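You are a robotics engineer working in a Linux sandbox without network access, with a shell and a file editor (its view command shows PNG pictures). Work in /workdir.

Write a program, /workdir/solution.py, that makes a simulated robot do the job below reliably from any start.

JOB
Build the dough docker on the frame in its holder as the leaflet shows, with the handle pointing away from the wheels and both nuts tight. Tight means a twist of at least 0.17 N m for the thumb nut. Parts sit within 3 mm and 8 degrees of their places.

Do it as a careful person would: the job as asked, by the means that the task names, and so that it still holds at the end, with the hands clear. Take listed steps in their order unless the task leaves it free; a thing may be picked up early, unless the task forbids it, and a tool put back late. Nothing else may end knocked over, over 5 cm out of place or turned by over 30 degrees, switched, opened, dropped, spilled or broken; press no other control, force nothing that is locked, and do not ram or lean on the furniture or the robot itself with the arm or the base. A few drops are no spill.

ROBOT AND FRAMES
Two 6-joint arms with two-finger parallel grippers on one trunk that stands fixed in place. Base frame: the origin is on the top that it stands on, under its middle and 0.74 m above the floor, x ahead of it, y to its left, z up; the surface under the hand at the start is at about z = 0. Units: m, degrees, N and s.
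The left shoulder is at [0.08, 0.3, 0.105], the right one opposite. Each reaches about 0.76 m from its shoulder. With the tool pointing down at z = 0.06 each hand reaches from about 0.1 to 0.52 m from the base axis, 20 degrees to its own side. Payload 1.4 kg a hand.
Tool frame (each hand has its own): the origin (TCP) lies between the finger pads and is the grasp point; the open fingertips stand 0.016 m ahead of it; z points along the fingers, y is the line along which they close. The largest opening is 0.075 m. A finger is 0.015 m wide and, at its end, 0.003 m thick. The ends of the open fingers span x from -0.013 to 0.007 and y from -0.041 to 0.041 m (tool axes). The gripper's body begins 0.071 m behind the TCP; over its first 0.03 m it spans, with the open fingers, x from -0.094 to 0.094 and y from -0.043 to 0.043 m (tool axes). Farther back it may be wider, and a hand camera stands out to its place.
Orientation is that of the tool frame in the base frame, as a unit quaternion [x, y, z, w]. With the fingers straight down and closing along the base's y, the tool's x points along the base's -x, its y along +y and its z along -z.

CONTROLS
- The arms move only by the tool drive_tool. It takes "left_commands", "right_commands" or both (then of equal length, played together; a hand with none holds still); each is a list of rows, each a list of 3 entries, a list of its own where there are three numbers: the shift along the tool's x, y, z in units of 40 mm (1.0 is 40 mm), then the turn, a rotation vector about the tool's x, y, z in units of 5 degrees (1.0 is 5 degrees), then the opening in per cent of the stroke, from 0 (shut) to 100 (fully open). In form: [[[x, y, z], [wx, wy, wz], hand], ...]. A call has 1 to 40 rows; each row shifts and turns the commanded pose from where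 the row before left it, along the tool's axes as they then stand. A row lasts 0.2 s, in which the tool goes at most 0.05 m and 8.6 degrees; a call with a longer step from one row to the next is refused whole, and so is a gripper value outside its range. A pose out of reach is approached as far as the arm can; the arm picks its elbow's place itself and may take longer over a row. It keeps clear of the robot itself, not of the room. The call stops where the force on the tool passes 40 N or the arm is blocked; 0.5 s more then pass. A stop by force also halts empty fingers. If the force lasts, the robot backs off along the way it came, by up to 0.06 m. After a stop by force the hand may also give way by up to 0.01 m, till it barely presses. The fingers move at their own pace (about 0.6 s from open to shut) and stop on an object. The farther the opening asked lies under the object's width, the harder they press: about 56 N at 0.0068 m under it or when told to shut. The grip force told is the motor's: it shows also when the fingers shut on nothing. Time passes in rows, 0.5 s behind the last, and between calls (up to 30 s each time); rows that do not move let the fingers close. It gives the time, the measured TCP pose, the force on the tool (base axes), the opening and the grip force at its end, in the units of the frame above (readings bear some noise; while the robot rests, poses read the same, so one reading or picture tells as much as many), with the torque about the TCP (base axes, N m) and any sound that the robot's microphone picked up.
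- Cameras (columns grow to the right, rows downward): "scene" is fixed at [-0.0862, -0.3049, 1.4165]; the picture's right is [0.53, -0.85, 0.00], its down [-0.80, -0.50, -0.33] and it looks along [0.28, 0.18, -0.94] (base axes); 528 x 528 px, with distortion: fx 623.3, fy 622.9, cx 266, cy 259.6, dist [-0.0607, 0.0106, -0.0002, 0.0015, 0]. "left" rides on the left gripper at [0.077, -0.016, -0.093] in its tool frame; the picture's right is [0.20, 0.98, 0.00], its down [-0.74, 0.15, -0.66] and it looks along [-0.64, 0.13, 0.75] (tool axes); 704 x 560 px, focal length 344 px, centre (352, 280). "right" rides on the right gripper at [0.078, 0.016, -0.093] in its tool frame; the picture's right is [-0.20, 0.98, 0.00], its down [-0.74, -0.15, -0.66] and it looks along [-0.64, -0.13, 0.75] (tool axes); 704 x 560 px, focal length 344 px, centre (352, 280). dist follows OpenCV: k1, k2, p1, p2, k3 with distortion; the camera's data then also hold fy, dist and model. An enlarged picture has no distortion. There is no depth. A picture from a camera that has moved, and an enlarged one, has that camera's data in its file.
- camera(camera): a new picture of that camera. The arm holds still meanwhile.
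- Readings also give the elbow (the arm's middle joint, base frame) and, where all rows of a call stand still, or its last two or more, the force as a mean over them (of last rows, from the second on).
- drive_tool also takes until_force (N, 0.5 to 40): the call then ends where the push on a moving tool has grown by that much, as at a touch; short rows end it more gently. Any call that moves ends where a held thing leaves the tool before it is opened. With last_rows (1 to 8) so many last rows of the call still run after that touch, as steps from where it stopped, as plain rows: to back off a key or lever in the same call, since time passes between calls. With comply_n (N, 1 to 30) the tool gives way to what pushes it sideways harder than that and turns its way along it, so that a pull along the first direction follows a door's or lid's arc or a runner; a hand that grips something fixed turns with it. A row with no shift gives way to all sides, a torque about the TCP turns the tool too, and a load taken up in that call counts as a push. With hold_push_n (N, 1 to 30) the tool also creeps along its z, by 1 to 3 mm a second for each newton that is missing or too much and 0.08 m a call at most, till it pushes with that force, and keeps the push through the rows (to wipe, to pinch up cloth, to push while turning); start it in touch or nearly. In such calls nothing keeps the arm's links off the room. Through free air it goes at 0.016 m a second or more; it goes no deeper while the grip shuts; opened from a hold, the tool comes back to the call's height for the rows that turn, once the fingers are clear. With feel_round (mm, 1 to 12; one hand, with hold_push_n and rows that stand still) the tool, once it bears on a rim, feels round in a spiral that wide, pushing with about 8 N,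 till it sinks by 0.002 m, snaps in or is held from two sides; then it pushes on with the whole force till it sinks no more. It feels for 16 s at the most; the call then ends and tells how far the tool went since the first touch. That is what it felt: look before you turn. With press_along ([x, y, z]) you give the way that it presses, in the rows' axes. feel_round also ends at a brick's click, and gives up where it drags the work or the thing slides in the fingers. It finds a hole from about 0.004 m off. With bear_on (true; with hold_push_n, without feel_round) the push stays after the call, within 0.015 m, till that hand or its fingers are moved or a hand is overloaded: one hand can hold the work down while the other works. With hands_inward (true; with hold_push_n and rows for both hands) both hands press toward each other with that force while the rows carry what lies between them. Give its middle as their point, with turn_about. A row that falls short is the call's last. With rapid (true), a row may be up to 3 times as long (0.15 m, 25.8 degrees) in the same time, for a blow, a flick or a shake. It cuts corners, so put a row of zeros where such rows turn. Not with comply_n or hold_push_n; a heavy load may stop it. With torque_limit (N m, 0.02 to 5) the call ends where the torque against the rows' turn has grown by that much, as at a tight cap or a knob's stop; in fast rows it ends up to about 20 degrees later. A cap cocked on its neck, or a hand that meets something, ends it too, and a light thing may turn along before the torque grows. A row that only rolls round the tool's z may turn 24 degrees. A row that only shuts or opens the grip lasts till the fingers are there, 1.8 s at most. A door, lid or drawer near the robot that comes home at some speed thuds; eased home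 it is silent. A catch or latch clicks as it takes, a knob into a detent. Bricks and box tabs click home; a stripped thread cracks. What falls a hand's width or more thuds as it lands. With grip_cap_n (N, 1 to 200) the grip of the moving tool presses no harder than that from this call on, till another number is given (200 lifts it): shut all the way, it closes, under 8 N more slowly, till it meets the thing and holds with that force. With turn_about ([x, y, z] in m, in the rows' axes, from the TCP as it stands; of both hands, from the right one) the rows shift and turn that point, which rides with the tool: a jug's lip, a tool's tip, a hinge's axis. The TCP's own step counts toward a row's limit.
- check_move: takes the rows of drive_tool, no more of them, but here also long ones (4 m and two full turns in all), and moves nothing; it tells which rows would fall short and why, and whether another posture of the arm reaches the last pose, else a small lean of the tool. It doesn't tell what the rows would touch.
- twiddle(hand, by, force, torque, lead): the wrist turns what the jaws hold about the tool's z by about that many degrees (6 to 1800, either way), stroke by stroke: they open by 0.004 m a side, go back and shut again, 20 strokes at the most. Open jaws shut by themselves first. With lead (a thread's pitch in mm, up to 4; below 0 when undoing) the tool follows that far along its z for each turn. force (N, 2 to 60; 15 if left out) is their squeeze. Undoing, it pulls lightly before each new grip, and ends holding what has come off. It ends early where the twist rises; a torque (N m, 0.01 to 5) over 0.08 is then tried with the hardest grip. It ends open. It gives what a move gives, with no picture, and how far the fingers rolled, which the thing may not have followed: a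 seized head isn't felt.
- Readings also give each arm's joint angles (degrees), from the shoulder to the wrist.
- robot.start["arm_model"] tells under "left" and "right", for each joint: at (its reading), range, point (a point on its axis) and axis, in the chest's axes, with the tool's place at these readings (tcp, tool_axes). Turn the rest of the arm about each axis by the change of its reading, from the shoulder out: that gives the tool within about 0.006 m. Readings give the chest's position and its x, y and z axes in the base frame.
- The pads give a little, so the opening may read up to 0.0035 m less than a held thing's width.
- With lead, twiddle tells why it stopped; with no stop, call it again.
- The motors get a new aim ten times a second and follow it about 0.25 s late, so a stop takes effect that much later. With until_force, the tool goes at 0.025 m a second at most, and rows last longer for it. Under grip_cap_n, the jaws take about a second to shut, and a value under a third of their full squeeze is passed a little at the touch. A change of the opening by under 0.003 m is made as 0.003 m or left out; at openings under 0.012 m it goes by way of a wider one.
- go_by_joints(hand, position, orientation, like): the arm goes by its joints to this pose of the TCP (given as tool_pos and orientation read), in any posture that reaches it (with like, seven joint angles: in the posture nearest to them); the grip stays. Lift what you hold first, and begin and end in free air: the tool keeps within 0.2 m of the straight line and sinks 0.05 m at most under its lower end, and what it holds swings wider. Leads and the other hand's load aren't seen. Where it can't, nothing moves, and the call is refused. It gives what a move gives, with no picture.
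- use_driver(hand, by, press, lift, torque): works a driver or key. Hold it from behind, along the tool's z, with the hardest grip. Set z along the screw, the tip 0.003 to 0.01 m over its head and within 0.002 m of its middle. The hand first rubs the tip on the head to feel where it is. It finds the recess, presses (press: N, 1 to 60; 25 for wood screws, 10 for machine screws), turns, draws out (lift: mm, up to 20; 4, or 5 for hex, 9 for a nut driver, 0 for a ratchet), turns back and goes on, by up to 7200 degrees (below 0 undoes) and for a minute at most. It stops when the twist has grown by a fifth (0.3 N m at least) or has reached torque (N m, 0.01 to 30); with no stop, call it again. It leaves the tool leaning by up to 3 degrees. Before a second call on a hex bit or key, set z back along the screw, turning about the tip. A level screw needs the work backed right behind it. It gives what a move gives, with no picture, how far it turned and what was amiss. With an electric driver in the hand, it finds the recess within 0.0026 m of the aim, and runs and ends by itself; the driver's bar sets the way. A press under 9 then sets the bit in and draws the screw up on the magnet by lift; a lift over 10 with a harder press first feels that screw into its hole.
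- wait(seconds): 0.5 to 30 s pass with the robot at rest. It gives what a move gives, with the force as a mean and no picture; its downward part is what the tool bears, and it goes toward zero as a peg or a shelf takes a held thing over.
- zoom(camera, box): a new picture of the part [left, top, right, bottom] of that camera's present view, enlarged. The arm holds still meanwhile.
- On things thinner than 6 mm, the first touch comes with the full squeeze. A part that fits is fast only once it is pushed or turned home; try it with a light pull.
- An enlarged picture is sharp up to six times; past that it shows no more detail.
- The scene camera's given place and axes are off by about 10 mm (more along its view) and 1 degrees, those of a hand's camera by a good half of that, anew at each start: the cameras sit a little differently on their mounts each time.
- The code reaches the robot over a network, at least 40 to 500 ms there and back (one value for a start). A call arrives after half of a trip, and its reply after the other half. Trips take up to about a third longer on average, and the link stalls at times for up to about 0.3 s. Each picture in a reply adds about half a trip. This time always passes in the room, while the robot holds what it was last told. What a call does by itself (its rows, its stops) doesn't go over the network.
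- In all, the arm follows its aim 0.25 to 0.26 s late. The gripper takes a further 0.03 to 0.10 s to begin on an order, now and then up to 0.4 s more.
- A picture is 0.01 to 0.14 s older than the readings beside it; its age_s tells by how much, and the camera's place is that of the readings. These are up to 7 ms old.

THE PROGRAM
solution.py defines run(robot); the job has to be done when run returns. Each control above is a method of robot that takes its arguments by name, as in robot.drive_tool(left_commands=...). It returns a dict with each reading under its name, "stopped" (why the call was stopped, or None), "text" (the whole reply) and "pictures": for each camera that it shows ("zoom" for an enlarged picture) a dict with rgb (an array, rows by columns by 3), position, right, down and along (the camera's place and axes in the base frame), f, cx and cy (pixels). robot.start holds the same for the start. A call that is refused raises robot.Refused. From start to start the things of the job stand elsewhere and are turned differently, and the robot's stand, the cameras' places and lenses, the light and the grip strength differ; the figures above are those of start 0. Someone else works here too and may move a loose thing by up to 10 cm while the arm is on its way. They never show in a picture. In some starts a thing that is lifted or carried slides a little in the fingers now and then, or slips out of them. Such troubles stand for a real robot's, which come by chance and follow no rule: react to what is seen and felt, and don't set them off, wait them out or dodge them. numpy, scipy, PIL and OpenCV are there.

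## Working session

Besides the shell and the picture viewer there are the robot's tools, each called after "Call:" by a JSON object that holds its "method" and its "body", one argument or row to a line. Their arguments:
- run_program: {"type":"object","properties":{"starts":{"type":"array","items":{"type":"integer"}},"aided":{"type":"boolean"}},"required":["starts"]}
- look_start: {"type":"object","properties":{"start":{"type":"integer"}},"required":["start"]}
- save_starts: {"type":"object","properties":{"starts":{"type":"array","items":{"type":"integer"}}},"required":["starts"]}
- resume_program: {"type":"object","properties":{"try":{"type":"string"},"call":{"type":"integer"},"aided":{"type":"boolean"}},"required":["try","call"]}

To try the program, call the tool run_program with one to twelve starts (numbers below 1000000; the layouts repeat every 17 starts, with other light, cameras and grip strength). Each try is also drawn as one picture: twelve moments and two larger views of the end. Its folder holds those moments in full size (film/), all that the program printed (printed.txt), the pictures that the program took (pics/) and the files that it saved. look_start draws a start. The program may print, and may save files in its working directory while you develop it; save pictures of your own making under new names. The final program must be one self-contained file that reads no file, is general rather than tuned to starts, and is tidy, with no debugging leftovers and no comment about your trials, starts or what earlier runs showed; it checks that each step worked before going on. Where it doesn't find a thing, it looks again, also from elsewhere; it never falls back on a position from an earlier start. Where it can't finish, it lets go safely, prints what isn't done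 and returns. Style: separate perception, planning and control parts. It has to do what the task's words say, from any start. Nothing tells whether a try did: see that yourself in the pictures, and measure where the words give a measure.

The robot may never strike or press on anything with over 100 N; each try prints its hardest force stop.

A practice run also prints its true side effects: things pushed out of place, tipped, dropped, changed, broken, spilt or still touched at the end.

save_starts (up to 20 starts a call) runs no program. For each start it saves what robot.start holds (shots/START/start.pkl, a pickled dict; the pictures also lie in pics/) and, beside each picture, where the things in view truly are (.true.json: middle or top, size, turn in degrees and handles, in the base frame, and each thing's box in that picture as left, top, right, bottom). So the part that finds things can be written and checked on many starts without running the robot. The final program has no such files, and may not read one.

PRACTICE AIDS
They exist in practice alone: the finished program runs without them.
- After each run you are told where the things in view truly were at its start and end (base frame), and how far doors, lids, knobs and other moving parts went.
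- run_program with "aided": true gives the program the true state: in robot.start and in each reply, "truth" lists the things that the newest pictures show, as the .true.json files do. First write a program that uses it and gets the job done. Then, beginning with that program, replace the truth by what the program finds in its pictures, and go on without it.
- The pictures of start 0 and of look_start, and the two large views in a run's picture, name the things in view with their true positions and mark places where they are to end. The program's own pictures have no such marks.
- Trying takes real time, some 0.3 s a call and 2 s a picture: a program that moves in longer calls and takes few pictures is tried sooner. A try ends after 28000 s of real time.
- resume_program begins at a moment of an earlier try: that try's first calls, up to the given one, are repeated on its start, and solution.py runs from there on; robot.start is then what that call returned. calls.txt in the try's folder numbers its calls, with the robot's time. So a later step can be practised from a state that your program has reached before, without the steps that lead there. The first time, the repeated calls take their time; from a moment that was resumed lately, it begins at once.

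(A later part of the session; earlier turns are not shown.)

Call:
{"method": "run_program", "body": {
  "starts": [200,201,202,203,204,205,206,207,208,209],
  "aided": true
}}

```text
start 200: the program ran to its end; ended at 650 s after 463 calls; force stops 0; side effects: dk frame tipped; picture: runs/037_start200/film.png
truly, at the start (base frame, m): docker wheel middle [0.234, 0.101, 0.007], turned -137.0 degrees; spacer ring middle [0.504, 0.031, 0.005], turned 84.0 degrees; docker wheel middle [0.412, -0.243, 0.007], turned 112.0 degrees; spacer ring middle [0.368, 0.199, 0.005], turned -166.0 degrees; docker wheel middle [0.13, 0.039, 0.007], turned -46.0 degrees; spacer ring middle [0.132, 0.164, 0.005], turned -54.0 degrees; docker wheel middle [0.331, -0.155, 0.007], turned -152.0 degrees; spacer ring middle [0.2, 0.202, 0.005], turned -117.0 degrees; docker wheel middle [0.419, 0.12, 0.007], turned -62.0 degrees; long sleeve middle [0.353, 0.015, 0.021], turned -25.0 degrees; long sleeve middle [0.382, -0.111, 0.021], turned 4.0 degrees; docker handle middle [0.669, -0.461, 0.013], turned -69.0 degrees; top link middle [0.534, -0.264, 0.016], turned -41.0 degrees; thumb nut middle [0.391, -0.32, 0.009], turned -55.0 degrees; thumb nut middle [0.564, -0.156, 0.009], turned -68.0 degrees; docker frame middle [0.467, -0.042, 0.081], turned -45.0 degrees
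truly, at the end (base frame, m): docker wheel middle [0.234, 0.101, 0.007], turned -137.0 degrees; spacer ring middle [0.485, 0.042, 0.005], turned 67.0 degrees; docker wheel middle [0.412, -0.243, 0.007], turned 112.0 degrees; spacer ring middle [0.282, -0.378, 0.005], turned 104.0 degrees; docker wheel middle [0.13, 0.039, 0.007], turned -46.0 degrees; spacer ring middle [0.132, 0.164, 0.005], turned -54.0 degrees; docker wheel middle [0.282, -0.199, 0.007], turned -150.0 degrees; spacer ring middle [0.2, 0.202, 0.005], turned -117.0 degrees; docker wheel middle [0.403, 0.026, 0.01], turned -68.0 degrees; long sleeve middle [0.43, -0.115, 0.012], turned -121.0 degrees; long sleeve middle [0.323, 0.22, 0.021], turned 34.0 degrees; docker handle middle [0.582, -0.136, 0.057], turned -39.0 degrees; top link middle [0.237, -0.035, 0.004], turned 119.0 degrees; thumb nut middle [0.422, -0.047, 0.029], turned 29.0 degrees; thumb nut middle [0.423, -0.377, 0.009], turned -116.0 degrees
the left hand has lost a top link
the left hand has lost a top link
the left hand has lost a handle
FAIL handle no handle is to be seen
the left hand has lost a wheel
the left hand has lost a spacer ring
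the right hand has lost a thumb nut
the right hand has lost a sleeve
drill over
The dough docker is built, and both nuts are tight.

start 201: the program ran to its end; ended at 626 s after 376 calls; force stops 0; side effects: none; picture: runs/037_start201/film.png
truly, at the start (base frame, m): docker wheel middle [0.479, -0.063, 0.007], turned -31.0 degrees; docker wheel middle [0.555, 0.268, 0.007], turned 65.0 degrees; spacer ring middle [0.467, 0.174, 0.005], turned 158.0 degrees; docker wheel middle [0.22, 0.158, 0.007], turned 110.0 degrees; spacer ring middle [0.447, 0.096, 0.005], turned 27.0 degrees; docker wheel middle [0.387, 0.249, 0.007], turned -157.0 degrees; spacer ring middle [0.313, 0.116, 0.005], turned 140.0 degrees; docker wheel middle [0.355, 0.435, 0.007], turned 16.0 degrees; long sleeve middle [0.208, -0.333, 0.021], turned 113.0 degrees; docker handle middle [0.394, -0.324, 0.013], turned -134.0 degrees; top link middle [0.298, -0.278, 0.016], turned -97.0 degrees; thumb nut middle [0.267, -0.505, 0.009], turned -23.0 degrees; thumb nut middle [0.241, -0.213, 0.009], turned 67.0 degrees; docker frame middle [0.4, -0.06, 0.081], turned -90.0 degrees; leaflet middle [0.64, -0.023, 0.133], turned -91.0 degrees
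truly, at the end (base frame, m): docker wheel middle [0.479, -0.063, 0.007], turned -31.0 degrees; spacer ring middle [0.03, 0.142, 0.012], turned 165.0 degrees; docker wheel middle [0.4, -0.034, 0.028], turned 25.0 degrees; spacer ring middle [0.467, 0.174, 0.005], turned 158.0 degrees; docker wheel middle [0.22, 0.158, 0.007], turned 110.0 degrees; spacer ring middle [0.42, 0.101, 0.005], turned 27.0 degrees; docker wheel middle [0.42, 0.299, 0.007], turned -144.0 degrees; spacer ring middle [0.313, 0.116, 0.005], turned 140.0 degrees; docker wheel middle [0.355, 0.435, 0.007], turned 16.0 degrees; long sleeve middle [0.363, 0.197, 0.021], turned -147.0 degrees; long sleeve middle [0.149, -0.059, 0.012], turned -154.0 degrees; docker handle middle [0.42, -0.319, 0.013], turned 180.0 degrees; top link middle [0.265, -0.263, 0.007], turned -100.0 degrees; thumb nut middle [0.09, 0.054, 0.009], turned -74.0 degrees; thumb nut middle [0.244, 0.02, 0.009], turned 80.0 degrees; feed bridge middle [0.18, 0.82, 0.045], turned -93.0 degrees
the right hand has lost a top link
FAIL top link attempts
the left hand has lost a wheel
the right hand has lost a sleeve
the left hand has lost a spacer ring
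the right hand has lost a handle
the right hand has lost a thumb nut
drill over
The dough docker is built, and both nuts are tight.

start 202: the program ran to its end; ended at 492 s after 424 calls; force stops 0; side effects: dk tube0 on the floor; picture: runs/037_start202/film.png
truly, at the start (base frame, m): docker wheel middle [0.513, 0.299, 0.007], turned -109.0 degrees; spacer ring middle [0.411, -0.09, 0.005], turned -76.0 degrees; docker wheel middle [0.17, 0.218, 0.007], turned 180.0 degrees; spacer ring middle [0.521, 0.233, 0.005], turned 122.0 degrees; docker wheel middle [0.23, 0.121, 0.007], turned 172.0 degrees; spacer ring middle [0.47, 0.218, 0.005], turned 34.0 degrees; docker wheel middle [0.351, 0.034, 0.007], turned 3.0 degrees; spacer ring middle [0.175, 0.398, 0.005], turned -102.0 degrees; docker wheel middle [0.327, 0.569, 0.007], turned -78.0 degrees; long sleeve middle [0.424, -0.225, 0.021], turned -98.0 degrees; long sleeve middle [0.18, -0.139, 0.021], turned -26.0 degrees; docker handle middle [0.5, -0.095, 0.013], turned 132.0 degrees; top link middle [0.345, -0.12, 0.016], turned -90.0 degrees; thumb nut middle [0.534, -0.215, 0.009], turned -71.0 degrees; docker frame middle [0.45, 0.09, 0.081], turned -90.0 degrees; leaflet middle [0.676, 0.114, 0.133], turned -91.0 degrees
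truly, at the end (base frame, m): docker wheel middle [0.279, 0.174, 0.007], turned 139.0 degrees; spacer ring middle [0.411, -0.09, 0.005], turned -76.0 degrees; docker wheel middle [0.17, 0.218, 0.007], turned 180.0 degrees; spacer ring middle [0.341, 0.22, 0.005], turned 122.0 degrees; docker wheel middle [0.23, 0.121, 0.007], turned 172.0 degrees; spacer ring middle [0.276, 0.137, 0.005], turned 5.0 degrees; docker wheel middle [0.281, 0.003, 0.007], turned -24.0 degrees; spacer ring middle [0.175, 0.398, 0.005], turned -102.0 degrees; docker wheel middle [0.327, 0.569, 0.007], turned -78.0 degrees; long sleeve middle [0.203, -0.138, 0.021], turned -17.0 degrees; docker handle middle [0.382, 0.336, 0.013], turned -3.0 degrees; top link middle [0.371, -0.119, 0.007], turned -92.0 degrees; thumb nut middle [0.534, -0.215, 0.009], turned -71.0 degrees
the left hand has lost a top link
the left hand has lost a top link
FAIL top link attempts
the left hand has lost a thumb nut
the left hand has lost a handle
the left hand has lost a wheel
the left hand has lost a spacer ring
the right hand has lost a sleeve
drill over
The dough docker is built, and both nuts are tight.

start 203: the program ran to its end; ended at 452 s after 363 calls; force stops 0; side effects: none; picture: runs/037_start203/film.png
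truly, at the start (base frame, m): docker wheel middle [0.411, 0.103, 0.007], turned -111.0 degrees; spacer ring middle [0.37, 0.463, 0.005], turned 73.0 degrees; docker wheel middle [0.291, -0.011, 0.007], turned 101.0 degrees; spacer ring middle [0.452, 0.198, 0.005], turned -149.0 degrees; docker wheel middle [0.315, 0.322, 0.007], turned 75.0 degrees; spacer ring middle [0.341, -0.093, 0.005], turned 142.0 degrees; docker wheel middle [0.355, 0.201, 0.007], turned 126.0 degrees; spacer ring middle [0.157, 0.141, 0.005], turned -34.0 degrees; docker wheel middle [0.583, 0.374, 0.007], turned 102.0 degrees; long sleeve middle [0.417, -0.183, 0.021], turned 177.0 degrees; long sleeve middle [0.408, -0.128, 0.021], turned 20.0 degrees; docker handle middle [0.528, -0.033, 0.013], turned 88.0 degrees; top link middle [0.347, -0.213, 0.016], turned -86.0 degrees; thumb nut middle [0.198, -0.335, 0.009], turned 140.0 degrees; thumb nut middle [0.353, -0.356, 0.009], turned 162.0 degrees; docker frame middle [0.45, -0.01, 0.081], turned -90.0 degrees
truly, at the end (base frame, m): docker wheel middle [0.411, 0.103, 0.007], turned -111.0 degrees; spacer ring middle [0.456, 0.291, 0.005], turned 40.0 degrees; docker wheel middle [0.262, -0.029, 0.007], turned 124.0 degrees; spacer ring middle [0.452, 0.198, 0.005], turned -149.0 degrees; docker wheel middle [0.422, 0.318, 0.007], turned 72.0 degrees; spacer ring middle [0.34, 0.22, 0.005], turned 163.0 degrees; docker wheel middle [0.416, 0.109, 0.021], turned 114.0 degrees; spacer ring middle [0.157, 0.141, 0.005], turned -34.0 degrees; docker wheel middle [0.583, 0.374, 0.007], turned 102.0 degrees; long sleeve middle [0.394, -0.19, 0.017], turned 147.0 degrees; long sleeve middle [0.181, -0.099, 0.021], turned 49.0 degrees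; docker handle middle [0.317, -0.022, 0.013], turned -65.0 degrees; top link middle [0.372, -0.207, 0.007], turned -93.0 degrees; thumb nut middle [0.278, 0.123, 0.009], turned -91.0 degrees; thumb nut middle [0.194, -0.455, 0.011], turned -67.0 degrees
the left hand has lost a top link
FAIL top link attempts
the right hand has lost a sleeve
the left hand has lost a wheel
the left hand has lost a spacer ring
the left hand has lost a handle
FAIL handle no handle is to be seen
the right hand has lost a thumb nut
drill over
The dough docker is built, and both nuts are tight.

start 204: the program ran to its end; ended at 449 s after 331 calls; force stops 0; side effects: none; picture: runs/037_start204/film.png
truly, at the start (base frame, m): docker wheel middle [0.524, -0.135, 0.007], turned 58.0 degrees; spacer ring middle [0.41, 0.391, 0.005], turned -180.0 degrees; docker wheel middle [0.266, 0.417, 0.007], turned 150.0 degrees; spacer ring middle [0.305, 0.243, 0.005], turned 13.0 degrees; spacer ring middle [0.366, 0.233, 0.005], turned -22.0 degrees; docker wheel middle [0.312, 0.147, 0.007], turned -101.0 degrees; spacer ring middle [0.312, 0.311, 0.005], turned 64.0 degrees; docker wheel middle [0.445, 0.131, 0.007], turned -150.0 degrees; long sleeve middle [0.366, -0.412, 0.021], turned -48.0 degrees; long sleeve middle [0.593, -0.406, 0.021], turned -81.0 degrees; docker handle middle [0.405, -0.136, 0.013], turned 98.0 degrees; top link middle [0.345, -0.22, 0.016], turned -90.0 degrees; thumb nut middle [0.501, -0.296, 0.009], turned 165.0 degrees; thumb nut middle [0.287, -0.088, 0.009], turned 102.0 degrees; leaflet middle [0.688, -0.044, 0.133], turned -90.0 degrees
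truly, at the end (base frame, m): 
the right hand has lost a top link
FAIL top link attempts
the right hand has lost a thumb nut
the right hand has lost a handle
the left hand has lost a spacer ring
the right hand has lost a sleeve
the left hand has lost a wheel
drill over
The dough docker is built, and both nuts are tight.

start 205: the program ran to its end; ended at 465 s after 319 calls; force stops 0; side effects: dk handle is still touched; picture: runs/037_start205/film.png
truly, at the start (base frame, m): docker wheel middle [0.453, 0.191, 0.007], turned -119.0 degrees; spacer ring middle [0.306, 0.27, 0.005], turned 156.0 degrees; docker wheel middle [0.262, 0.0, 0.007], turned -136.0 degrees; spacer ring middle [0.466, 0.109, 0.005], turned 133.0 degrees; docker wheel middle [0.378, 0.353, 0.007], turned -110.0 degrees; spacer ring middle [0.621, 0.353, 0.005], turned 134.0 degrees; docker wheel middle [0.377, 0.065, 0.007], turned 175.0 degrees; spacer ring middle [0.519, 0.323, 0.005], turned 30.0 degrees; docker wheel middle [0.35, 0.477, 0.007], turned 41.0 degrees; long sleeve middle [0.345, -0.003, 0.021], turned -95.0 degrees; long sleeve middle [0.545, -0.261, 0.021], turned 147.0 degrees; docker handle middle [0.459, -0.185, 0.013], turned -81.0 degrees; top link middle [0.339, -0.226, 0.016], turned -91.0 degrees; thumb nut middle [0.548, -0.043, 0.009], turned -52.0 degrees; thumb nut middle [0.38, -0.351, 0.009], turned -157.0 degrees; leaflet middle [0.684, -0.019, 0.133], turned -91.0 degrees
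truly, at the end (base frame, m): docker wheel middle [0.453, 0.191, 0.007], turned -119.0 degrees; spacer ring middle [0.306, 0.27, 0.005], turned 156.0 degrees; docker wheel middle [0.262, 0.0, 0.007], turned -136.0 degrees; spacer ring middle [0.182, 0.1, 0.005], turned 64.0 degrees; docker wheel middle [0.378, 0.353, 0.007], turned -110.0 degrees; spacer ring middle [0.449, 0.016, 0.132], turned 95.0 degrees; docker wheel middle [0.377, 0.065, 0.007], turned 175.0 degrees; spacer ring middle [0.519, 0.323, 0.005], turned 30.0 degrees; docker wheel middle [0.35, 0.477, 0.007], turned 41.0 degrees; long sleeve middle [0.3, -0.1, 0.021], turned -105.0 degrees; long sleeve middle [0.537, 0.055, 0.012], turned -78.0 degrees; docker handle middle [0.454, -0.285, 0.051], turned -82.0 degrees; top link middle [0.181, -0.118, 0.004], turned -90.0 degrees; thumb nut middle [0.154, 0.273, 0.009], turned 124.0 degrees; thumb nut middle [0.279, 0.161, 0.009], turned -88.0 degrees; docker frame middle [0.45, -0.01, 0.081], turned -90.0 degrees
the left hand has lost a top link
the left hand has lost a top link
the left hand has lost a thumb nut
the right hand has lost a sleeve
the left hand has lost a spacer ring
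FAILED Traceback (most recent call last):
  File "solution.py", line 2794, in run
    try: _run(robot)
         ~~~~^^^^^^^
  File "solution.py", line 2709, in run
    job.build()
    ~~~~~~~~~^^
  File "solution.py", line 2826, in drill
    pts = np.vstack([np.linspace(a, b, 12) for a, b in zip([hand.joints, *way], way)])
                                                           ^^^^^^^^^^^^^^^^^^^
TypeError: Value after * must be an iterable, not NoneType

start 206: the program ran to its end; ended at 422 s after 374 calls; force stops 0; side effects: none; picture: runs/037_start206/film.png
truly, at the start (base frame, m): docker wheel middle [0.209, 0.034, 0.007], turned -1.0 degrees; spacer ring middle [0.138, 0.292, 0.005], turned -110.0 degrees; docker wheel middle [0.48, 0.365, 0.007], turned -99.0 degrees; spacer ring middle [0.398, 0.061, 0.005], turned 18.0 degrees; docker wheel middle [0.348, 0.356, 0.007], turned 142.0 degrees; spacer ring middle [0.211, 0.278, 0.005], turned 140.0 degrees; docker wheel middle [0.338, 0.129, 0.007], turned -152.0 degrees; spacer ring middle [0.292, -0.027, 0.005], turned 66.0 degrees; docker wheel middle [0.128, 0.101, 0.007], turned -113.0 degrees; long sleeve middle [0.454, 0.063, 0.021], turned -34.0 degrees; long sleeve middle [0.458, -0.013, 0.021], turned -161.0 degrees; docker handle middle [0.191, -0.117, 0.013], turned -165.0 degrees; top link middle [0.297, -0.265, 0.016], turned -88.0 degrees; thumb nut middle [0.423, -0.342, 0.009], turned 23.0 degrees; thumb nut middle [0.427, -0.183, 0.009], turned 138.0 degrees; docker frame middle [0.4, -0.06, 0.081], turned -90.0 degrees
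truly, at the end (base frame, m): docker wheel middle [0.209, 0.034, 0.007], turned -1.0 degrees; spacer ring middle [0.138, 0.292, 0.005], turned -110.0 degrees; docker wheel middle [0.42, 0.24, 0.007], turned -108.0 degrees; spacer ring middle [0.383, 0.098, 0.005], turned -30.0 degrees; docker wheel middle [0.348, 0.356, 0.007], turned 142.0 degrees; spacer ring middle [0.211, 0.278, 0.005], turned 140.0 degrees; docker wheel middle [0.338, 0.129, 0.007], turned -152.0 degrees; spacer ring middle [0.3, 0.001, 0.005], turned 65.0 degrees; docker wheel middle [0.128, 0.101, 0.007], turned -113.0 degrees; long sleeve middle [0.299, 0.238, 0.021], turned 14.0 degrees; long sleeve middle [0.458, -0.013, 0.021], turned -161.0 degrees; docker handle middle [0.419, -0.299, 0.013], turned -179.0 degrees; top link middle [0.335, -0.251, 0.006], turned -65.0 degrees; thumb nut middle [0.155, -0.077, 0.009], turned -88.0 degrees; thumb nut middle [0.365, -0.399, 0.009], turned 98.0 degrees
the right hand has lost a top link
FAIL top link attempts
the left hand has lost a wheel
the right hand has lost a sleeve
the right hand has lost a thumb nut
the left hand has lost a spacer ring
the right hand has lost a handle
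drill over
The dough docker is built, and both nuts are tight.

start 207: the program ran to its end; ended at 561 s after 355 calls; force stops 0; side effects: dk frame tipped; picture: runs/037_start207/film.png
truly, at the start (base frame, m): docker wheel middle [0.345, 0.069, 0.007], turned 13.0 degrees; spacer ring middle [0.259, -0.078, 0.005], turned -25.0 degrees; docker wheel middle [0.346, 0.2, 0.007], turned 124.0 degrees; spacer ring middle [0.43, 0.272, 0.005], turned -82.0 degrees; docker wheel middle [0.383, 0.411, 0.007], turned -4.0 degrees; docker wheel middle [0.466, 0.346, 0.007], turned -171.0 degrees; spacer ring middle [0.315, 0.36, 0.005], turned -98.0 degrees; docker wheel middle [0.596, 0.286, 0.007], turned 66.0 degrees; long sleeve middle [0.46, -0.436, 0.021], turned 81.0 degrees; long sleeve middle [0.406, -0.328, 0.021], turned -123.0 degrees; docker handle middle [0.234, -0.285, 0.013], turned 99.0 degrees; top link middle [0.345, -0.27, 0.016], turned -90.0 degrees; thumb nut middle [0.36, -0.159, 0.009], turned -123.0 degrees; docker frame middle [0.45, -0.06, 0.081], turned -90.0 degrees; leaflet middle [0.6, 0.009, 0.133], turned -84.0 degrees
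truly, at the end (base frame, m): 
the right hand has lost a top link
FAIL top link no top link is to be seen
the left hand has lost a wheel
the left hand has lost a wheel
the left hand has lost a spacer ring
the right hand has lost a thumb nut
the right hand has lost a sleeve
the right hand has lost a handle
drill over
The dough docker is built, and both nuts are tight.

start 208: the program ran to its end; ended at 545 s after 379 calls; force stops 0; side effects: none; picture: runs/037_start208/film.png
truly, at the start (base frame, m): docker wheel middle [0.415, 0.285, 0.007], turned 94.0 degrees; spacer ring middle [0.31, 0.013, 0.005], turned -45.0 degrees; docker wheel middle [0.337, 0.115, 0.007], turned 60.0 degrees; spacer ring middle [0.359, -0.044, 0.005], turned 52.0 degrees; docker wheel middle [0.434, 0.374, 0.007], turned -154.0 degrees; docker wheel middle [0.509, 0.154, 0.007], turned -4.0 degrees; spacer ring middle [0.34, 0.352, 0.005], turned 138.0 degrees; docker wheel middle [0.616, 0.253, 0.007], turned 8.0 degrees; long sleeve middle [0.403, -0.183, 0.021], turned 74.0 degrees; long sleeve middle [0.414, -0.389, 0.021], turned 77.0 degrees; docker handle middle [0.415, -0.283, 0.013], turned 74.0 degrees; top link middle [0.345, -0.22, 0.016], turned -90.0 degrees; thumb nut middle [0.349, -0.102, 0.009], turned -136.0 degrees; thumb nut middle [0.478, -0.27, 0.009], turned 3.0 degrees; docker frame middle [0.45, -0.01, 0.081], turned -90.0 degrees; leaflet middle [0.663, -0.14, 0.133], turned -96.0 degrees
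truly, at the end (base frame, m): docker wheel middle [0.415, 0.285, 0.007], turned 94.0 degrees; spacer ring middle [0.283, 0.02, 0.005], turned -55.0 degrees; docker wheel middle [0.337, 0.115, 0.007], turned 60.0 degrees; spacer ring middle [0.393, 0.023, 0.005], turned 60.0 degrees; docker wheel middle [0.434, 0.374, 0.007], turned -154.0 degrees; spacer ring middle [0.266, 0.452, 0.005], turned 137.0 degrees; docker wheel middle [0.509, 0.154, 0.007], turned -4.0 degrees; spacer ring middle [0.34, 0.352, 0.005], turned 138.0 degrees; docker wheel middle [0.266, -0.111, 0.007], turned -55.0 degrees; long sleeve middle [0.51, -0.024, 0.012], turned 151.0 degrees; long sleeve middle [0.18, -0.097, 0.021], turned 148.0 degrees; docker handle middle [0.28, -0.379, 0.013], turned 150.0 degrees; top link middle [0.37, -0.201, 0.007], turned -89.0 degrees; thumb nut middle [0.182, 0.018, 0.009], turned -114.0 degrees; thumb nut middle [0.478, -0.27, 0.009], turned 3.0 degrees
the left hand has lost a top link
FAIL top link attempts
the right hand has lost a sleeve
the left hand has lost a thumb nut
the left hand has lost a wheel
the right hand has lost a handle
the left hand has lost a spacer ring
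drill over
The dough docker is built, and both nuts are tight.

start 209: the program ran to its end; ended at 991 s after 1108 calls; force stops 0; side effects: none; picture: runs/037_start209/film.png
truly, at the start (base frame, m): docker wheel middle [0.326, 0.272, 0.007], turned 77.0 degrees; spacer ring middle [0.427, 0.12, 0.005], turned 160.0 degrees; docker wheel middle [0.434, 0.492, 0.007], turned 41.0 degrees; spacer ring middle [0.33, 0.177, 0.005], turned 118.0 degrees; docker wheel middle [0.194, 0.418, 0.007], turned 172.0 degrees; spacer ring middle [0.643, 0.263, 0.005], turned 160.0 degrees; docker wheel middle [0.457, 0.224, 0.007], turned -115.0 degrees; spacer ring middle [0.385, 0.215, 0.005], turned -91.0 degrees; docker wheel middle [0.633, 0.367, 0.007], turned 120.0 degrees; long sleeve middle [0.11, -0.19, 0.021], turned -117.0 degrees; long sleeve middle [0.395, -0.045, 0.021], turned 175.0 degrees; docker handle middle [0.435, -0.27, 0.013], turned 102.0 degrees; top link middle [0.343, -0.214, 0.016], turned -90.0 degrees; thumb nut middle [0.522, -0.191, 0.009], turned 60.0 degrees; thumb nut middle [0.424, -0.426, 0.009], turned 23.0 degrees; docker frame middle [0.45, -0.01, 0.081], turned -90.0 degrees
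truly, at the end (base frame, m): docker wheel middle [0.326, 0.272, 0.007], turned 77.0 degrees; spacer ring middle [0.427, 0.12, 0.005], turned 160.0 degrees; docker wheel middle [0.434, 0.492, 0.007], turned 41.0 degrees; spacer ring middle [0.32, 0.176, 0.005], turned 117.0 degrees; docker wheel middle [0.194, 0.418, 0.007], turned 172.0 degrees; spacer ring middle [0.643, 0.263, 0.005], turned 160.0 degrees; docker wheel middle [0.398, 0.085, 0.007], turned -180.0 degrees; spacer ring middle [0.182, -0.082, 0.005], turned -140.0 degrees; docker wheel middle [0.633, 0.367, 0.007], turned 120.0 degrees; long sleeve middle [0.11, -0.19, 0.021], turned -117.0 degrees; long sleeve middle [0.035, -0.051, 0.021], turned -52.0 degrees; docker handle middle [0.435, -0.27, 0.013], turned 102.0 degrees; top link middle [0.371, -0.192, 0.007], turned -95.0 degrees; thumb nut middle [0.282, 0.001, 0.009], turned 128.0 degrees; thumb nut middle [0.506, 0.019, 0.009], turned -175.0 degrees
the left hand has lost a top link
the left hand has lost a top link
FAIL top link attempts
the right hand has lost a thumb nut
the left hand has lost a spacer ring
the right hand has lost a sleeve
FAIL sleeve attempts
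the left hand has lost a wheel
FAIL wheel attempts
FAIL handle attempts
drill over
The dough docker is built, and both nuts are tight.
the right hand is not clear: no free way for the right arm to stand aside
```

```bash
cd /workdir/runs; for d in 037_start*; do echo "== $d"; grep -h "DROP\|RESULT" $d/log.txt | cut -c1-150; done
```

```text
== 037_start200
 126   144 DROP top link [ 180.3 -121.6   61.5] frame [-146.3 -259.3   61.5]
 143   173 RESULT ok top link took 29
 144   174 DROP top link [ 181.  -119.7   64.7] frame [-147.2 -257.5   64.7]
 158   191 RESULT ok top link took 17
 280   382 DROP handle [481.2 -55.1 193.1] frame [ 19.3   0.6 193.1]
 325   478 RESULT FAIL handle no handle is to be seen [ 525 -101  132] y-45 t7
 337   494 DROP wheel [401.   15.2 214.7] frame [-87.1  -6.5 214.7]
 352   511 RESULT ok wheel took 17
 373   536 DROP spacer ring [481.1  43.2  85.5] frame [-50.4  69.9  85.5]
 387   557 RESULT ok spacer ring took 21
 406   582 DROP thumb nut [419.8 -54.5 206.7] frame [-24.5 -42.5 206.7]
 420   597 RESULT ok thumb nut took 15
 442   622 DROP sleeve [432.8 -90.9 237.1] frame [ 10.3 -59.  237.1]
 454   636 RESULT ok sleeve took 13
== 037_start201
 106   153 DROP top link [ 286.7 -271.    56.6] frame [ 211.3 -113.6   56.6]
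 162   300 RESULT FAIL top link attempts [ 265 -267    6] y-91 t10
 183   336 DROP wheel [395.7 -33.  200.1] frame [-26.7  -4.5 200.1]
 199   359 RESULT ok wheel took 23
 219   390 DROP sleeve [387.9 -90.9 217. ] frame [ 31.3 -12.3 217. ]
 230   409 RESULT ok sleeve took 19
 253   451 DROP spacer ring [378.3 -11.4 198.2] frame [-48.3 -21.8 198.2]
 288   498 RESULT ok spacer ring took 47
 314   535 DROP handle [ 351.9 -120.   223.7] frame [ 60.3 -48.2 223.7]
 328   552 RESULT ok handle took 18
 351   590 DROP thumb nut [352.  -76.8 218.2] frame [ 17.2 -48.2 218.2]
 367   609 RESULT ok thumb nut took 20
== 037_start202
 100   103 DROP top link [ 331.8 -116.2   53. ] frame [ 205.8 -119.3   53. ]
 120   124 RESULT ok top link took 21
 123   127 DROP top link [ 354.6 -119.4   46.6] frame [209.  -96.6  46.6]
 152   161 RESULT FAIL top link attempts [ 371 -119    7] y-92 t169
 167   179 DROP thumb nut [419.5 123.1 203.1] frame [-33.5 -32.  203.1]
 183   195 RESULT ok thumb nut took 16
 230   253 DROP handle [ 295.2 -151.2   83.3] frame [ 240.9 -155.9   83.3]
 296   340 RESULT ok handle took 87
 317   362 DROP wheel [398.4 155.  207.9] frame [-65.4 -53.1 207.9]
 329   373 RESULT ok wheel took 12
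 348   394 DROP spacer ring [401.8 140.6 209.9] frame [-51.1 -49.7 209.9]
 363   407 RESULT ok spacer ring took 14
 384   431 DROP sleeve [436.7 -98.3 170.6] frame [187.8 -14.5 170.6]
 415   479 RESULT ok sleeve took 48
== 037_start203
 108   114 DROP top link [ 349.4 -208.4   50.9] frame [ 198.5 -101.3   50.9]
 128   148 RESULT FAIL top link attempts [ 372 -207    7] y-93 t11
 140   164 DROP sleeve [ 416.5 -184.1  129.1] frame [174.2 -34.2 129.1]
 152   176 RESULT ok sleeve took 12
 172   201 DROP wheel [411.1 112.  203.5] frame [-121.9  -39.8  203.5]
 184   213 RESULT ok wheel took 11
 203   233 DROP spacer ring [450.5 291.9 150. ] frame [-301.9   -0.5  150. ]
 217   248 RESULT ok spacer ring took 15
 262   309 DROP handle [411.3  20.1 220.8] frame [-30.1 -39.6 220.8]
 293   366 RESULT FAIL handle no handle is to be seen [317 -22  13] y-65 t180
 309   391 DROP thumb nut [445.9   3.5 189.4] frame [-13.4  -4.9 189.4]
 354   436 RESULT ok thumb nut took 45
== 037_start204
 105   123 DROP top link [ 350.2 -240.    51. ] frame [ 229.5 -101.7   51. ]
 137   200 RESULT FAIL top link attempts [ 379 -231    4] y-90 t180
 152   223 DROP thumb nut [419.8 -19.  208.9] frame [  8.5 -31.9 208.9]
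 185   266 RESULT ok thumb nut took 42
 208   298 DROP handle [ 329.9 -165.5  201.5] frame [ 155.  -121.9  201.5]
 222   313 RESULT ok handle took 16
 242   342 DROP spacer ring [447.1  18.5 185.7] frame [-28.9  -4.7 185.7]
 255   356 RESULT ok spacer ring took 14
 276   383 DROP sleeve [ 541.2 -149.8  186. ] frame [139.3  89.3 186. ]
 290   398 RESULT ok sleeve took 15
 310   422 DROP wheel [309.1 147.8 179.3] frame [-158.3 -142.6  179.3]
 322   437 RESULT ok wheel took 15
== 037_start205
 109   149 DROP top link [ 342.  -205.5   49.2] frame [ 195.9 -109.5   49.2]
 129   185 RESULT ok top link took 36
 132   189 DROP top link [ 339.1 -201.    47. ] frame [ 191.4 -112.4   47. ]
 153   228 RESULT ok top link took 39
 174   257 DROP thumb nut [430.7  91.2 210. ] frame [-100.9  -21.4  210. ]
 214   308 RESULT ok thumb nut took 51
 234   339 DROP sleeve [ 457.7 -125.9  185.6] frame [116.1   6.  185.6]
 246   356 RESULT ok sleeve took 18
 266   386 DROP spacer ring [449.1  18.4 188.5] frame [-28.1  -2.8 188.5]
 290   419 RESULT ok spacer ring took 32
== 037_start206
 107   106 DROP top link [ 305.8 -253.4   60.4] frame [193.8 -95.5  60.4]
 137   159 RESULT FAIL top link attempts [ 335 -251    6] y-65 t171
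 153   177 DROP wheel [483.2 104.1 161. ] frame [-164.    81.2  161. ]
 165   188 RESULT ok wheel took 11
 188   214 DROP sleeve [365.6 -62.2 218.4] frame [  2.6 -36.1 218.4]
 200   227 RESULT ok sleeve took 13
 231   265 DROP thumb nut [388.3 -52.  198.4] frame [ -7.7 -13.4 198.4]
 248   283 RESULT ok thumb nut took 18
 270   307 DROP spacer ring [385.   40.7 114.9] frame [-100.4  -16.8  114.9]
 282   318 RESULT ok spacer ring took 11
 305   343 DROP handle [400.5 -93.  189.3] frame [ 33.3  -1.1 189.3]
 365   412 RESULT ok handle took 69
== 037_start207
 105   156 DROP top link [ 351.8 -272.4   47.8] frame [213.3 -99.7  47.8]
 138   230 RESULT FAIL top link no top link is to be seen [ 365 -278   10] y90 t29
 149   248 DROP wheel [443.5  -5.9 195.6] frame [-53.5  -8.9 195.6]
 174   282 RESULT ok wheel took 34
 193   313 DROP spacer ring [366.8 -22.4 172.8] frame [-36.8 -85.6 172.8]
 206   331 RESULT ok spacer ring took 18
 228   365 DROP thumb nut [ 350.4 -113.   152.7] frame [  53.9 -101.7  152.7]
 246   389 RESULT ok thumb nut took 24
 264   416 DROP sleeve [ 422.8 -216.9  160.9] frame [157.6 -29.  160.9]
 276   432 RESULT ok sleeve took 16
 302   470 DROP handle [ 310.7 -248.4  209.1] frame [ 189.4 -140.9  209.1]
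 346   543 RESULT ok handle took 72
== 037_start208
 112   137 DROP top link [ 352.5 -200.5   45.3] frame [190.3 -98.2  45.3]
 147   221 RESULT FAIL top link attempts [ 370 -201    7] y-89 t13
 167   251 DROP sleeve [ 454.2 -125.6  212.1] frame [115.2   3.4 212.1]
 180   270 RESULT ok sleeve took 18
 202   303 DROP thumb nut [420.3  29.2 201.7] frame [-39.6 -31.  201.7]
 215   318 RESULT ok thumb nut took 15
 235   344 DROP wheel [561.1 127.2 134.2] frame [-138.   109.5  134.2]
 248   358 RESULT ok wheel took 14
 289   415 DROP handle [402.1 -78.2 213.5] frame [ 67.9 -48.9 213.5]
 336   488 RESULT ok handle took 73
 357   517 DROP spacer ring [390.   26.2 172.3] frame [-36.5 -61.3 172.3]
 370   532 RESULT ok spacer ring took 14
== 037_start209
 111   150 DROP top link [ 344.  -214.1   48.9] frame [ 204.4 -107.5   48.9]
 131   196 RESULT ok top link took 46
 134   199 DROP top link [ 355.5 -194.1   49.2] frame [184.3 -96.   49.2]
 172   292 RESULT FAIL top link attempts [ 371 -192    7] y-95 t10
 184   315 DROP thumb nut [451.9   7.9 184.8] frame [-17.8   0.1 184.8]
 196   331 RESULT ok thumb nut took 17
 220   369 DROP spacer ring [324.4 178.1 186.9] frame [-187.8 -127.6  186.9]
 232   384 RESULT ok spacer ring took 15
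 254   419 DROP sleeve [440.9 -37.2 212.6] frame [ 27.3 -10.8 212.6]
 306   511 RESULT FAIL sleeve attempts [ 110 -190   21] y-117 t0 | [ 35 -51  21] y-52 t180
 321   534 DROP wheel [394.9  57.1 217.5] frame [-66.9 -56.9 217.5]
 432   539 RESULT FAIL wheel attempts [326 272   7] y77 t0 | [434 492   7] y41 t0 | [194 418   7] y172 t0 | [398  85   7] y-180 t180 | [633 367   7] y
1088   579 RESULT FAIL handle attempts [ 435 -270   13] y102 t0
```

```bash
cd /workdir/runs; f(){ awk -v a=$2 -v b=$3 '$1>=a && $1<=b' 037_start$1/log.txt | grep -v "settle\|checkpoint\|  > " | cut -c1-175; }; f 203 262 293; echo; f 209 254 325 | head -70; echo; f 207 149 176
```

```text
 262   309 DROP handle [411.3  20.1 220.8] frame [-30.1 -39.6 220.8]
 265   312 glance left [0.3 0.1 0.2] -40/15 1
 268   316 glance left [0.3 0.1 0.2] -75/15 1
 271   322 glance left [0.3 0.1 0.2] -5/15 1
 271   322 leaning handle 0.78 244 est-true [ 1.6  0.6 -0.9] yaw -0.8 true tilt 180 est 0.0
 271   322 leaning handle 0.83 211 est-true [1.2 0.8 0.3] yaw -0.5 true tilt 180 est 90.0
 271   322 leaning handle 0.39 367 est-true [93.8  9.8 15.6] yaw -26.5 true tilt 180 est 102.2
 276   333 glance right [ 0.3 -0.1  0.2] 75/15 1
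 276   333 leaning handle 0.47 409 est-true [95.6  0.3 16.2] yaw -33.0 true tilt 180 est 21.8
 276   333 leaning handle 0.48 391 est-true [89.1 13.3 28. ] yaw 153.8 true tilt 180 est 67.3
 276   333 leaning handle 0.48 390 est-true [89.1 13.2 28. ] yaw 153.7 true tilt 180 est 67.2
 279   340 glance right [ 0.4 -0.   0.2] 5/25 1
 279   340 leaning handle 0.46 409 est-true [156.3   1.5  33.9] yaw -118.4 true tilt 180 est 91.8
 279   340 leaning handle 0.37 418 est-true [173.6 -37.9   8. ] yaw -115.6 true tilt 180 est 91.0
 279   340 leaning handle 0.43 405 est-true [151.4   1.7  32.1] yaw -118.4 true tilt 180 est 31.9
 282   346 glance right [ 0.4 -0.   0.2] 75/25 1
 282   346 leaning handle 0.44 239 est-true [119.2  -3.5  35.6] yaw -71.2 true tilt 180 est 89.7
 282   346 leaning handle 0.4 415 est-true [127.   13.4  27.8] yaw -58.1 true tilt 180 est 89.4
 285   350 glance right [ 0.4 -0.   0.2] 40/25 1
 285   350 leaning handle 0.49 308 est-true [ 99.2 -41.1   2.5] yaw -112.8 true tilt 180 est 90.0
 285   350 leaning handle 0.43 345 est-true [ 96.  -42.4  19.8] yaw -111.7 true tilt 180 est 26.8
 285   350 leaning handle 0.41 409 est-true [89.4 13.5 25.9] yaw 153.2 true tilt 180 est 23.7
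 288   355 glance right [ 0.4 -0.2  0.2] 20/15 1
 288   355 leaning handle 0.44 402 est-true [91.3  1.  25.4] yaw 154.4 true tilt 180 est 63.4
 288   355 leaning handle 0.37 389 est-true [94.4 12.2 21.2] yaw 152.8 true tilt 180 est 24.2
 288   355 leaning handle 0.36 318 est-true [115.6 -13.6  48.1] yaw -65.9 true tilt 180 est 89.3
 293   366 glance left [0.5 0.2 0.2] -55/25 1
 293   366 leaning handle 0.55 412 est-true [101.1  35.9  17.9] yaw 156.6 true tilt 180 est 88.0
 293   366 leaning handle 0.53 412 est-true [100.8  37.9  19.6] yaw 156.7 true tilt 180 est 87.8
 293   366 leaning handle 0.52 415 est-true [100.3  42.9  22.6] yaw 156.5 true tilt 180 est 87.5
 293   366 RESULT FAIL handle no handle is to be seen [317 -22  13] y-65 t180
 293   366 PLAN thumb nut on the round post, 120 mm up right [ 354.3 -359. ] -20/45 6.9 True 3 [ 0.  0. 40.]

 254   419 DROP sleeve [440.9 -37.2 212.6] frame [ 27.3 -10.8 212.6]
 257   422 glance right [ 0.3 -0.1  0.2] 5/15 1
 257   422 leaning sleeve 0.44 259 est-true [382.9 163.1 -20.9] yaw 0.0 true tilt 180 est 0.0
 257   422 leaning sleeve 0.49 207 est-true [295.7 -20.3  17.7] yaw 0.0 true tilt 0 est 81.9
 257   422 leaning sleeve 0.44 216 est-true [ 504.5 -120.9    3.5] yaw -0.0 true tilt 0 est 101.3
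 260   428 glance right [ 0.3 -0.1  0.2] 75/15 1
 260   428 leaning sleeve 0.6 153 est-true [469.4  69.9   1.7] yaw 0.0 true tilt 0 est 83.2
 260   428 leaning sleeve 0.49 214 est-true [289.1 317.9 -17.9] yaw 0.0 true tilt 180 est 116.7
 260   428 leaning sleeve 0.41 204 est-true [308.2 222.9 -32.8] yaw -0.0 true tilt 0 est 99.1
 263   434 glance right [ 0.3 -0.1  0.2] -30/15 1
 263   434 leaning sleeve 0.51 215 est-true [270.7   9.6 -20.7] yaw -0.0 true tilt 0 est 108.8
 263   434 leaning sleeve 0.55 215 est-true [476.9  69.1  -3.3] yaw -0.0 true tilt 0 est 95.6
 263   434 leaning sleeve 0.39 204 est-true [309.7 157.9 -31.2] yaw -0.0 true tilt 0 est 117.2
 266   441 glance right [ 0.3 -0.1  0.2] 110/15 1
 266   441 leaning sleeve 0.69 180 est-true [-4.6  3.2 -5. ] yaw 0.0 true tilt 180 est 0.0
 266   441 leaning sleeve 0.58 205 est-true [ -9.5   5.5 -15.7] yaw 0.0 true tilt 180 est 102.3
 266   441 leaning sleeve 0.5 280 est-true [ 81.5 105.2 -23.6] yaw 0.0 true tilt 0 est 0.0
 266   441 found sleeve 0.58 [ 37.5 -51. ] 0 est-true [2.5 0.  0.5] yaw 0.0 true tilt 180 est 0.0
 266   441 PLAN sleeve on the square post, 0 mm up right [ 112.3 -193.5] 140/30 9.3 True 3 [ 0.  0. 40.]
 269   448 sight sleeve 0.84 [-0.3  4.1  1.7] est-true [2.  0.7 2.2] yaw 0.0 true tilt 0 est 0.0
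 271   449 sight sleeve 0.86 [-0.2  0.9 -0. ] est-true [1.8 1.6 2.2] yaw 0.0 true tilt 0 est 0.0
 273   452 SETBACK the right arm fell short
 273   452 PLAN sleeve on the square post, 0 mm up right [ 111.8 -188.4] -10/30 8.2 True 3 [ 0.  0. 40.]
 274   452    refusal right hand would fall short: row 39 (row 39: the arm would m ... (row 39: the arm would meet the robot's body; short by 0.003 m and 0.0
 274   452 PLAN sleeve on the square post, 0 mm up right [ 111.8 -188.4] 30/30 8.3 True 3 [ 0.  0. 40.]
 277   461 sight sleeve 0.88 [-0.3 -0.   0.5] est-true [1.5 1.6 2.7] yaw 0.0 true tilt 0 est 0.0
 280   466 sight sleeve 0.87 [-0.3  0.5 -0. ] est-true [1.3 2.1 2.6] yaw 0.0 true tilt 0 est 0.0
 282   469 SETBACK the right arm fell short
 282   469 PLAN sleeve on the square post, 0 mm up right [ 111.3 -187.9] 0/30 8.4 True 3 [ 0.  0. 40.]
 285   472 sight sleeve 0.85 [-0.   1.   0.4] est-true [1.3 3.1 3. ] yaw 0.0 true tilt 0 est 0.0
 287   476 SETBACK the right arm fell short
 287   476 PLAN sleeve on the square post, 0 mm up right [ 111.3 -186.9] 130/30 8.0 True 3 [ 0.  0. 40.]
 290   483 sight sleeve 0.85 [ 1.3 -1.8 -0.6] est-true [2.6 1.4 2.4] yaw 0.0 true tilt 0 est 0.0
 292   487 SETBACK the right arm fell short
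 292   487 PLAN sleeve on the square post, 0 mm up right [ 112.6 -188.6] 150/30 9.2 True 3 [ 0.  0. 40.]
 293   487    refusal right hand would fall short: row 3 (row 3: joint 4 at its en ... (row 3: joint 4 at its end (1 is at the shoulder); short by 0.003 m an
 294   487    refusal right hand would fall short: row 31, 32, 34 (row 31: joint 4 ... (row 31: joint 4 at its end (1 is at the shoulder); short by 0.008 m a
 295   487    refusal right hand would fall short: row 31, 32, 33, 35 (row 31: joi ... (row 31: joint 4 at its end (1 is at the shoulder); short by 0.008 m a
 295   487 PLAN sleeve on the square post, 0 mm up right [ 112.6 -188.6] 10/30 10.1 True 3 [ 0.  0. 40.]
 298   496 sight sleeve 0.87 [-1.2  1.7  1.4] est-true [1.3 3.1 3.8] yaw 0.0 true tilt 0 est 0.0
 301   501 SETBACK the right arm fell short
 301   501 PLAN sleeve on the square post, 0 mm up right [ 111.3 -186.9] 120/30 8.7 True 3 [ 0.  0. 40.]
 304   507 sight sleeve 0.84 [ 1.1 -2.1 -1. ] est-true [2.5 1.  2.8] yaw 0.0 true tilt 0 est 0.0
 306   511 SETBACK the right arm fell short
 306   511 RESULT FAIL sleeve attempts [ 110 -190   21] y-117 t0 | [ 35 -51  21] y-52 t180
 306   511 PLAN wheel on the round post, 0 mm up left [454.3 228. ] -7/40 1.2 True 3 [ 0.  0. 40.]
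 311   522 sight wheel 0.64 [ 2.  -4.6 -1.3] est-true [-0.8 -0.7 -1.3] yaw 0.4 true tilt 0 est 0.0
 313   523 sight wheel 0.6 [ 0.3 -0.2  0.2] est-true [-0.4 -0.8 -1.1] yaw 0.4 true tilt 0 est 0.0
 315   526 sight wheel 0.69 [ 0.3  0.2 -0.5] est-true [-0.2 -0.6 -1.5] yaw 0.4 true tilt 0 est 0.0
 316   528 gripped 34.2 21.6
 318   530 held 0.74 329 [0.8 0.3 0.5] [ 0.1  0.3 -0.3] est-true [-0.4 -0.4 -1. ] yaw 0.0 true tilt 1 est 0.3
 318   530 seat -40/40 1.5
 321   534 DROP wheel [394.9  57.1 217.5] frame [-66.9 -56.9 217.5]
 322   534    refusal right hand would fall short: row 1 (row 1: joint 4 at its en ... (row 1: joint 4 at its end (1 is at the shoulder); short by 0.012 m an
 323   534    refusal right hand would fall short: row 1, 2 (row 1: joint 4 at its ... (row 1: joint 4 at its end (1 is at the shoulder); short by 0.012 m an
 324   534    refusal right hand would fall short: row 1 (row 1: joint 4 at its en ... (row 1: joint 4 at its end (1 is at the shoulder); short by 0.012 m an
 325   534    refusal right hand would fall short: row 1 (row 1: joint 4 at its en ... (row 1: joint 4 at its end (1 is at the shoulder); short by 0.012 m an

 149   248 DROP wheel [443.5  -5.9 195.6] frame [-53.5  -8.9 195.6]
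 152   251 glance left [0.3 0.1 0.2] -75/15 1
 155   256 glance left [0.3 0.1 0.2] -5/15 1
 155   256 leaning wheel 0.5 386 est-true [ 6.7  1.9 -2.2] yaw -0.7 true tilt 180 est 0.0
 155   256 found wheel 0.5 [443.5 253.2] 0 est-true [4.5 0.2 0. ] yaw -0.9 true tilt 180 est 0.0
 155   256 PLAN wheel on the round post, 0 mm up left [465.5 346.6] 9/40 1.2 True 3 [ 0.  0. 40.]
 158   261 leaning wheel 0.16 248 est-true [-44.1  -0.1   5.3] yaw -14.4 true tilt 0 est 24.7
 158   261 sight wheel 0.14 [ 15.  -13.2  23.4] est-true [-63.5 -14.6  23.4] yaw -4.2 true tilt 0 est 0.0
 159   264 SETBACK the wheel is not where it was seen
 162   267 glance left [0.4 0.3 0.2] 35/15 1
 162   267 leaning wheel 0.5 395 est-true [ 1.1 -0.6 -2.1] yaw -0.8 true tilt 0 est 0.0
 162   267 found wheel 0.49 [543.2 346.3] 0 est-true [-0.8 -1.7  0. ] yaw -1.3 true tilt 0 est 0.0
 162   267 PLAN wheel on the round post, 0 mm up left [600.7 284.4] -7/40 1.2 True 3 [ 0.  0. 40.]
 165   271 sight wheel 0.61 [-5.  -0.1 -4.1] est-true [-0.3 -1.6 -4.1] yaw -0.3 true tilt 0 est 0.0
 167   273 sight wheel 0.61 [-0.1 -0.   0.3] est-true [-0.4 -1.6 -3.8] yaw -0.2 true tilt 0 est 0.0
 169   276 sight wheel 0.64 [ 0.1  0.1 -0.7] est-true [-0.3 -1.5 -4.5] yaw -0.1 true tilt 0 est 0.0
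 172   281 gripped 34.4 20.9
 174   282 held 0.62 338 [1.3 0.2 0.9] [ 0.1  0.5 -0.6] est-true [-0.1 -0.8 -3.7] yaw 0.4 true tilt 0 est 0.6
 174   282 seat -39/41 1.49
 174   282 RESULT ok wheel took 34
 176   288 SETBACK stopped in row 14 (left hand): the held thing left the tool; the commanded pose is now the measured one
```

```bash
cd /workdir/runs; awk '$1>=266 && $1<=307' 037_start209/log.txt | grep -v "leaning\|checkpoint\|sight " | cut -c1-260; awk '$1>=322 && $1<=324' 037_start209/log.txt | cut -c1-260; grep -h errors 037_start209/log.txt; grep -h -A12 "PLAN sleeve.*\[ 1[01][0-9]\.. -1[89][0-9]" 03[14]_start*/log.txt | grep "PLAN sleeve\|SETBACK\|gripped\|reach" | cut -c1-200
```

```text
 266   441 glance right [ 0.3 -0.1  0.2] 110/15 1
 266   441 found sleeve 0.58 [ 37.5 -51. ] 0 est-true [2.5 0.  0.5] yaw 0.0 true tilt 180 est 0.0
 266   441 PLAN sleeve on the square post, 0 mm up right [ 112.3 -193.5] 140/30 9.3 True 3 [ 0.  0. 40.]
 272   451   > right hand out of reach, approached as far as the arm can: row 3 (row 3: the arm would meet the robot's body; short by 0.012 m and 0.0 degrees)
 273   452 SETBACK the right arm fell short
 273   452 PLAN sleeve on the square post, 0 mm up right [ 111.8 -188.4] -10/30 8.2 True 3 [ 0.  0. 40.]
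 274   452    refusal right hand would fall short: row 39 (row 39: the arm would m ... (row 39: the arm would meet the robot's body; short by 0.003 m and 0.0
 274   452 PLAN sleeve on the square post, 0 mm up right [ 111.8 -188.4] 30/30 8.3 True 3 [ 0.  0. 40.]
 278   464    settle [-0.2 -0.8 24. ]
 279   466    settle [ 0.3 -1.3 21.1]
 281   468   > right hand out of reach, approached as far as the arm can: row 4 (row 4: the arm would meet the robot's body; short by 0.003 m and 0.0 degrees)
 282   469 SETBACK the right arm fell short
 282   469 PLAN sleeve on the square post, 0 mm up right [ 111.3 -187.9] 0/30 8.4 True 3 [ 0.  0. 40.]
 286   475   > right hand out of reach, approached as far as the arm can: row 6 (row 6: the arm would meet the robot's body; short by 0.005 m and 0.0 degrees)
 287   476 SETBACK the right arm fell short
 287   476 PLAN sleeve on the square post, 0 mm up right [ 111.3 -186.9] 130/30 8.0 True 3 [ 0.  0. 40.]
 291   486   > right hand out of reach, approached as far as the arm can: row 8 (row 8: the arm would meet the robot's body; short by 0.004 m and 0.0 degrees)
 292   487 SETBACK the right arm fell short
 292   487 PLAN sleeve on the square post, 0 mm up right [ 112.6 -188.6] 150/30 9.2 True 3 [ 0.  0. 40.]
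 293   487    refusal right hand would fall short: row 3 (row 3: joint 4 at its en ... (row 3: joint 4 at its end (1 is at the shoulder); short by 0.003 m an
 294   487    refusal right hand would fall short: row 31, 32, 34 (row 31: joint 4 ... (row 31: joint 4 at its end (1 is at the shoulder); short by 0.008 m a
 295   487    refusal right hand would fall short: row 31, 32, 33, 35 (row 31: joi ... (row 31: joint 4 at its end (1 is at the shoulder); short by 0.008 m a
 295   487 PLAN sleeve on the square post, 0 mm up right [ 112.6 -188.6] 10/30 10.1 True 3 [ 0.  0. 40.]
 299   499    settle [ 0.8 -4.5 25.3]
 300   500   > right hand out of reach, approached as far as the arm can: row 4 (row 4: the arm would meet the robot's body; short by 0.004 m and 0.0 degrees)
 301   501 SETBACK the right arm fell short
 301   501 PLAN sleeve on the square post, 0 mm up right [ 111.3 -186.9] 120/30 8.7 True 3 [ 0.  0. 40.]
 305   510   > right hand out of reach, approached as far as the arm can: row 7 (row 7: the arm would meet the robot's body; short by 0.005 m and 0.0 degrees)
 306   511 SETBACK the right arm fell short
 306   511 RESULT FAIL sleeve attempts [ 110 -190   21] y-117 t0 | [ 35 -51  21] y-52 t180
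 306   511 PLAN wheel on the round post, 0 mm up left [454.3 228. ] -7/40 1.2 True 3 [ 0.  0. 40.]
 322   534    refusal right hand would fall short: row 1 (row 1: joint 4 at its en ... (row 1: joint 4 at its end (1 is at the shoulder); short by 0.012 m an
 323   534    refusal right hand would fall short: row 1, 2 (row 1: joint 4 at its ... (row 1: joint 4 at its end (1 is at the shoulder); short by 0.012 m an
 324   534    refusal right hand would fall short: row 1 (row 1: joint 4 at its en ... (row 1: joint 4 at its end (1 is at the shoulder); short by 0.012 m an
  72    80 errors [-0.  -0.  -0.  -2.   0.6  1.1 -0.  -0.  -0.2 -0.5  0.   0.1] [451.5  -9.  -90. ]
  94   107 errors [ 0.2 -0.   0.   1.4 -1.  -0.1 -0.1  0.4  0.5  0.4 -0.1 -0. ] [451.7  -9.9 -90.1]
 422   516 PLAN sleeve on the square post, 69 mm up right [ 112.6 -189.9] 140/30 7.9 True 3 [ 0.  0. 40.]
 428   525   > right hand out of reach, approached as far as the arm can: row 4 (row 4: the arm would meet the robot's body; short by 0.006 m and 0.0 degrees)
 430   527 SETBACK the right arm fell short
 430   527 PLAN sleeve on the square post, 69 mm up right [ 109.9 -186.1] 30/30 6.6 True 3 [ 0.  0. 40.]
 431   527 PLAN sleeve on the square post, 69 mm up right [ 109.9 -186.1] 40/30 6.6 True 3 [ 0.  0. 40.]
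 441   543 gripped 21.7 21.5
```

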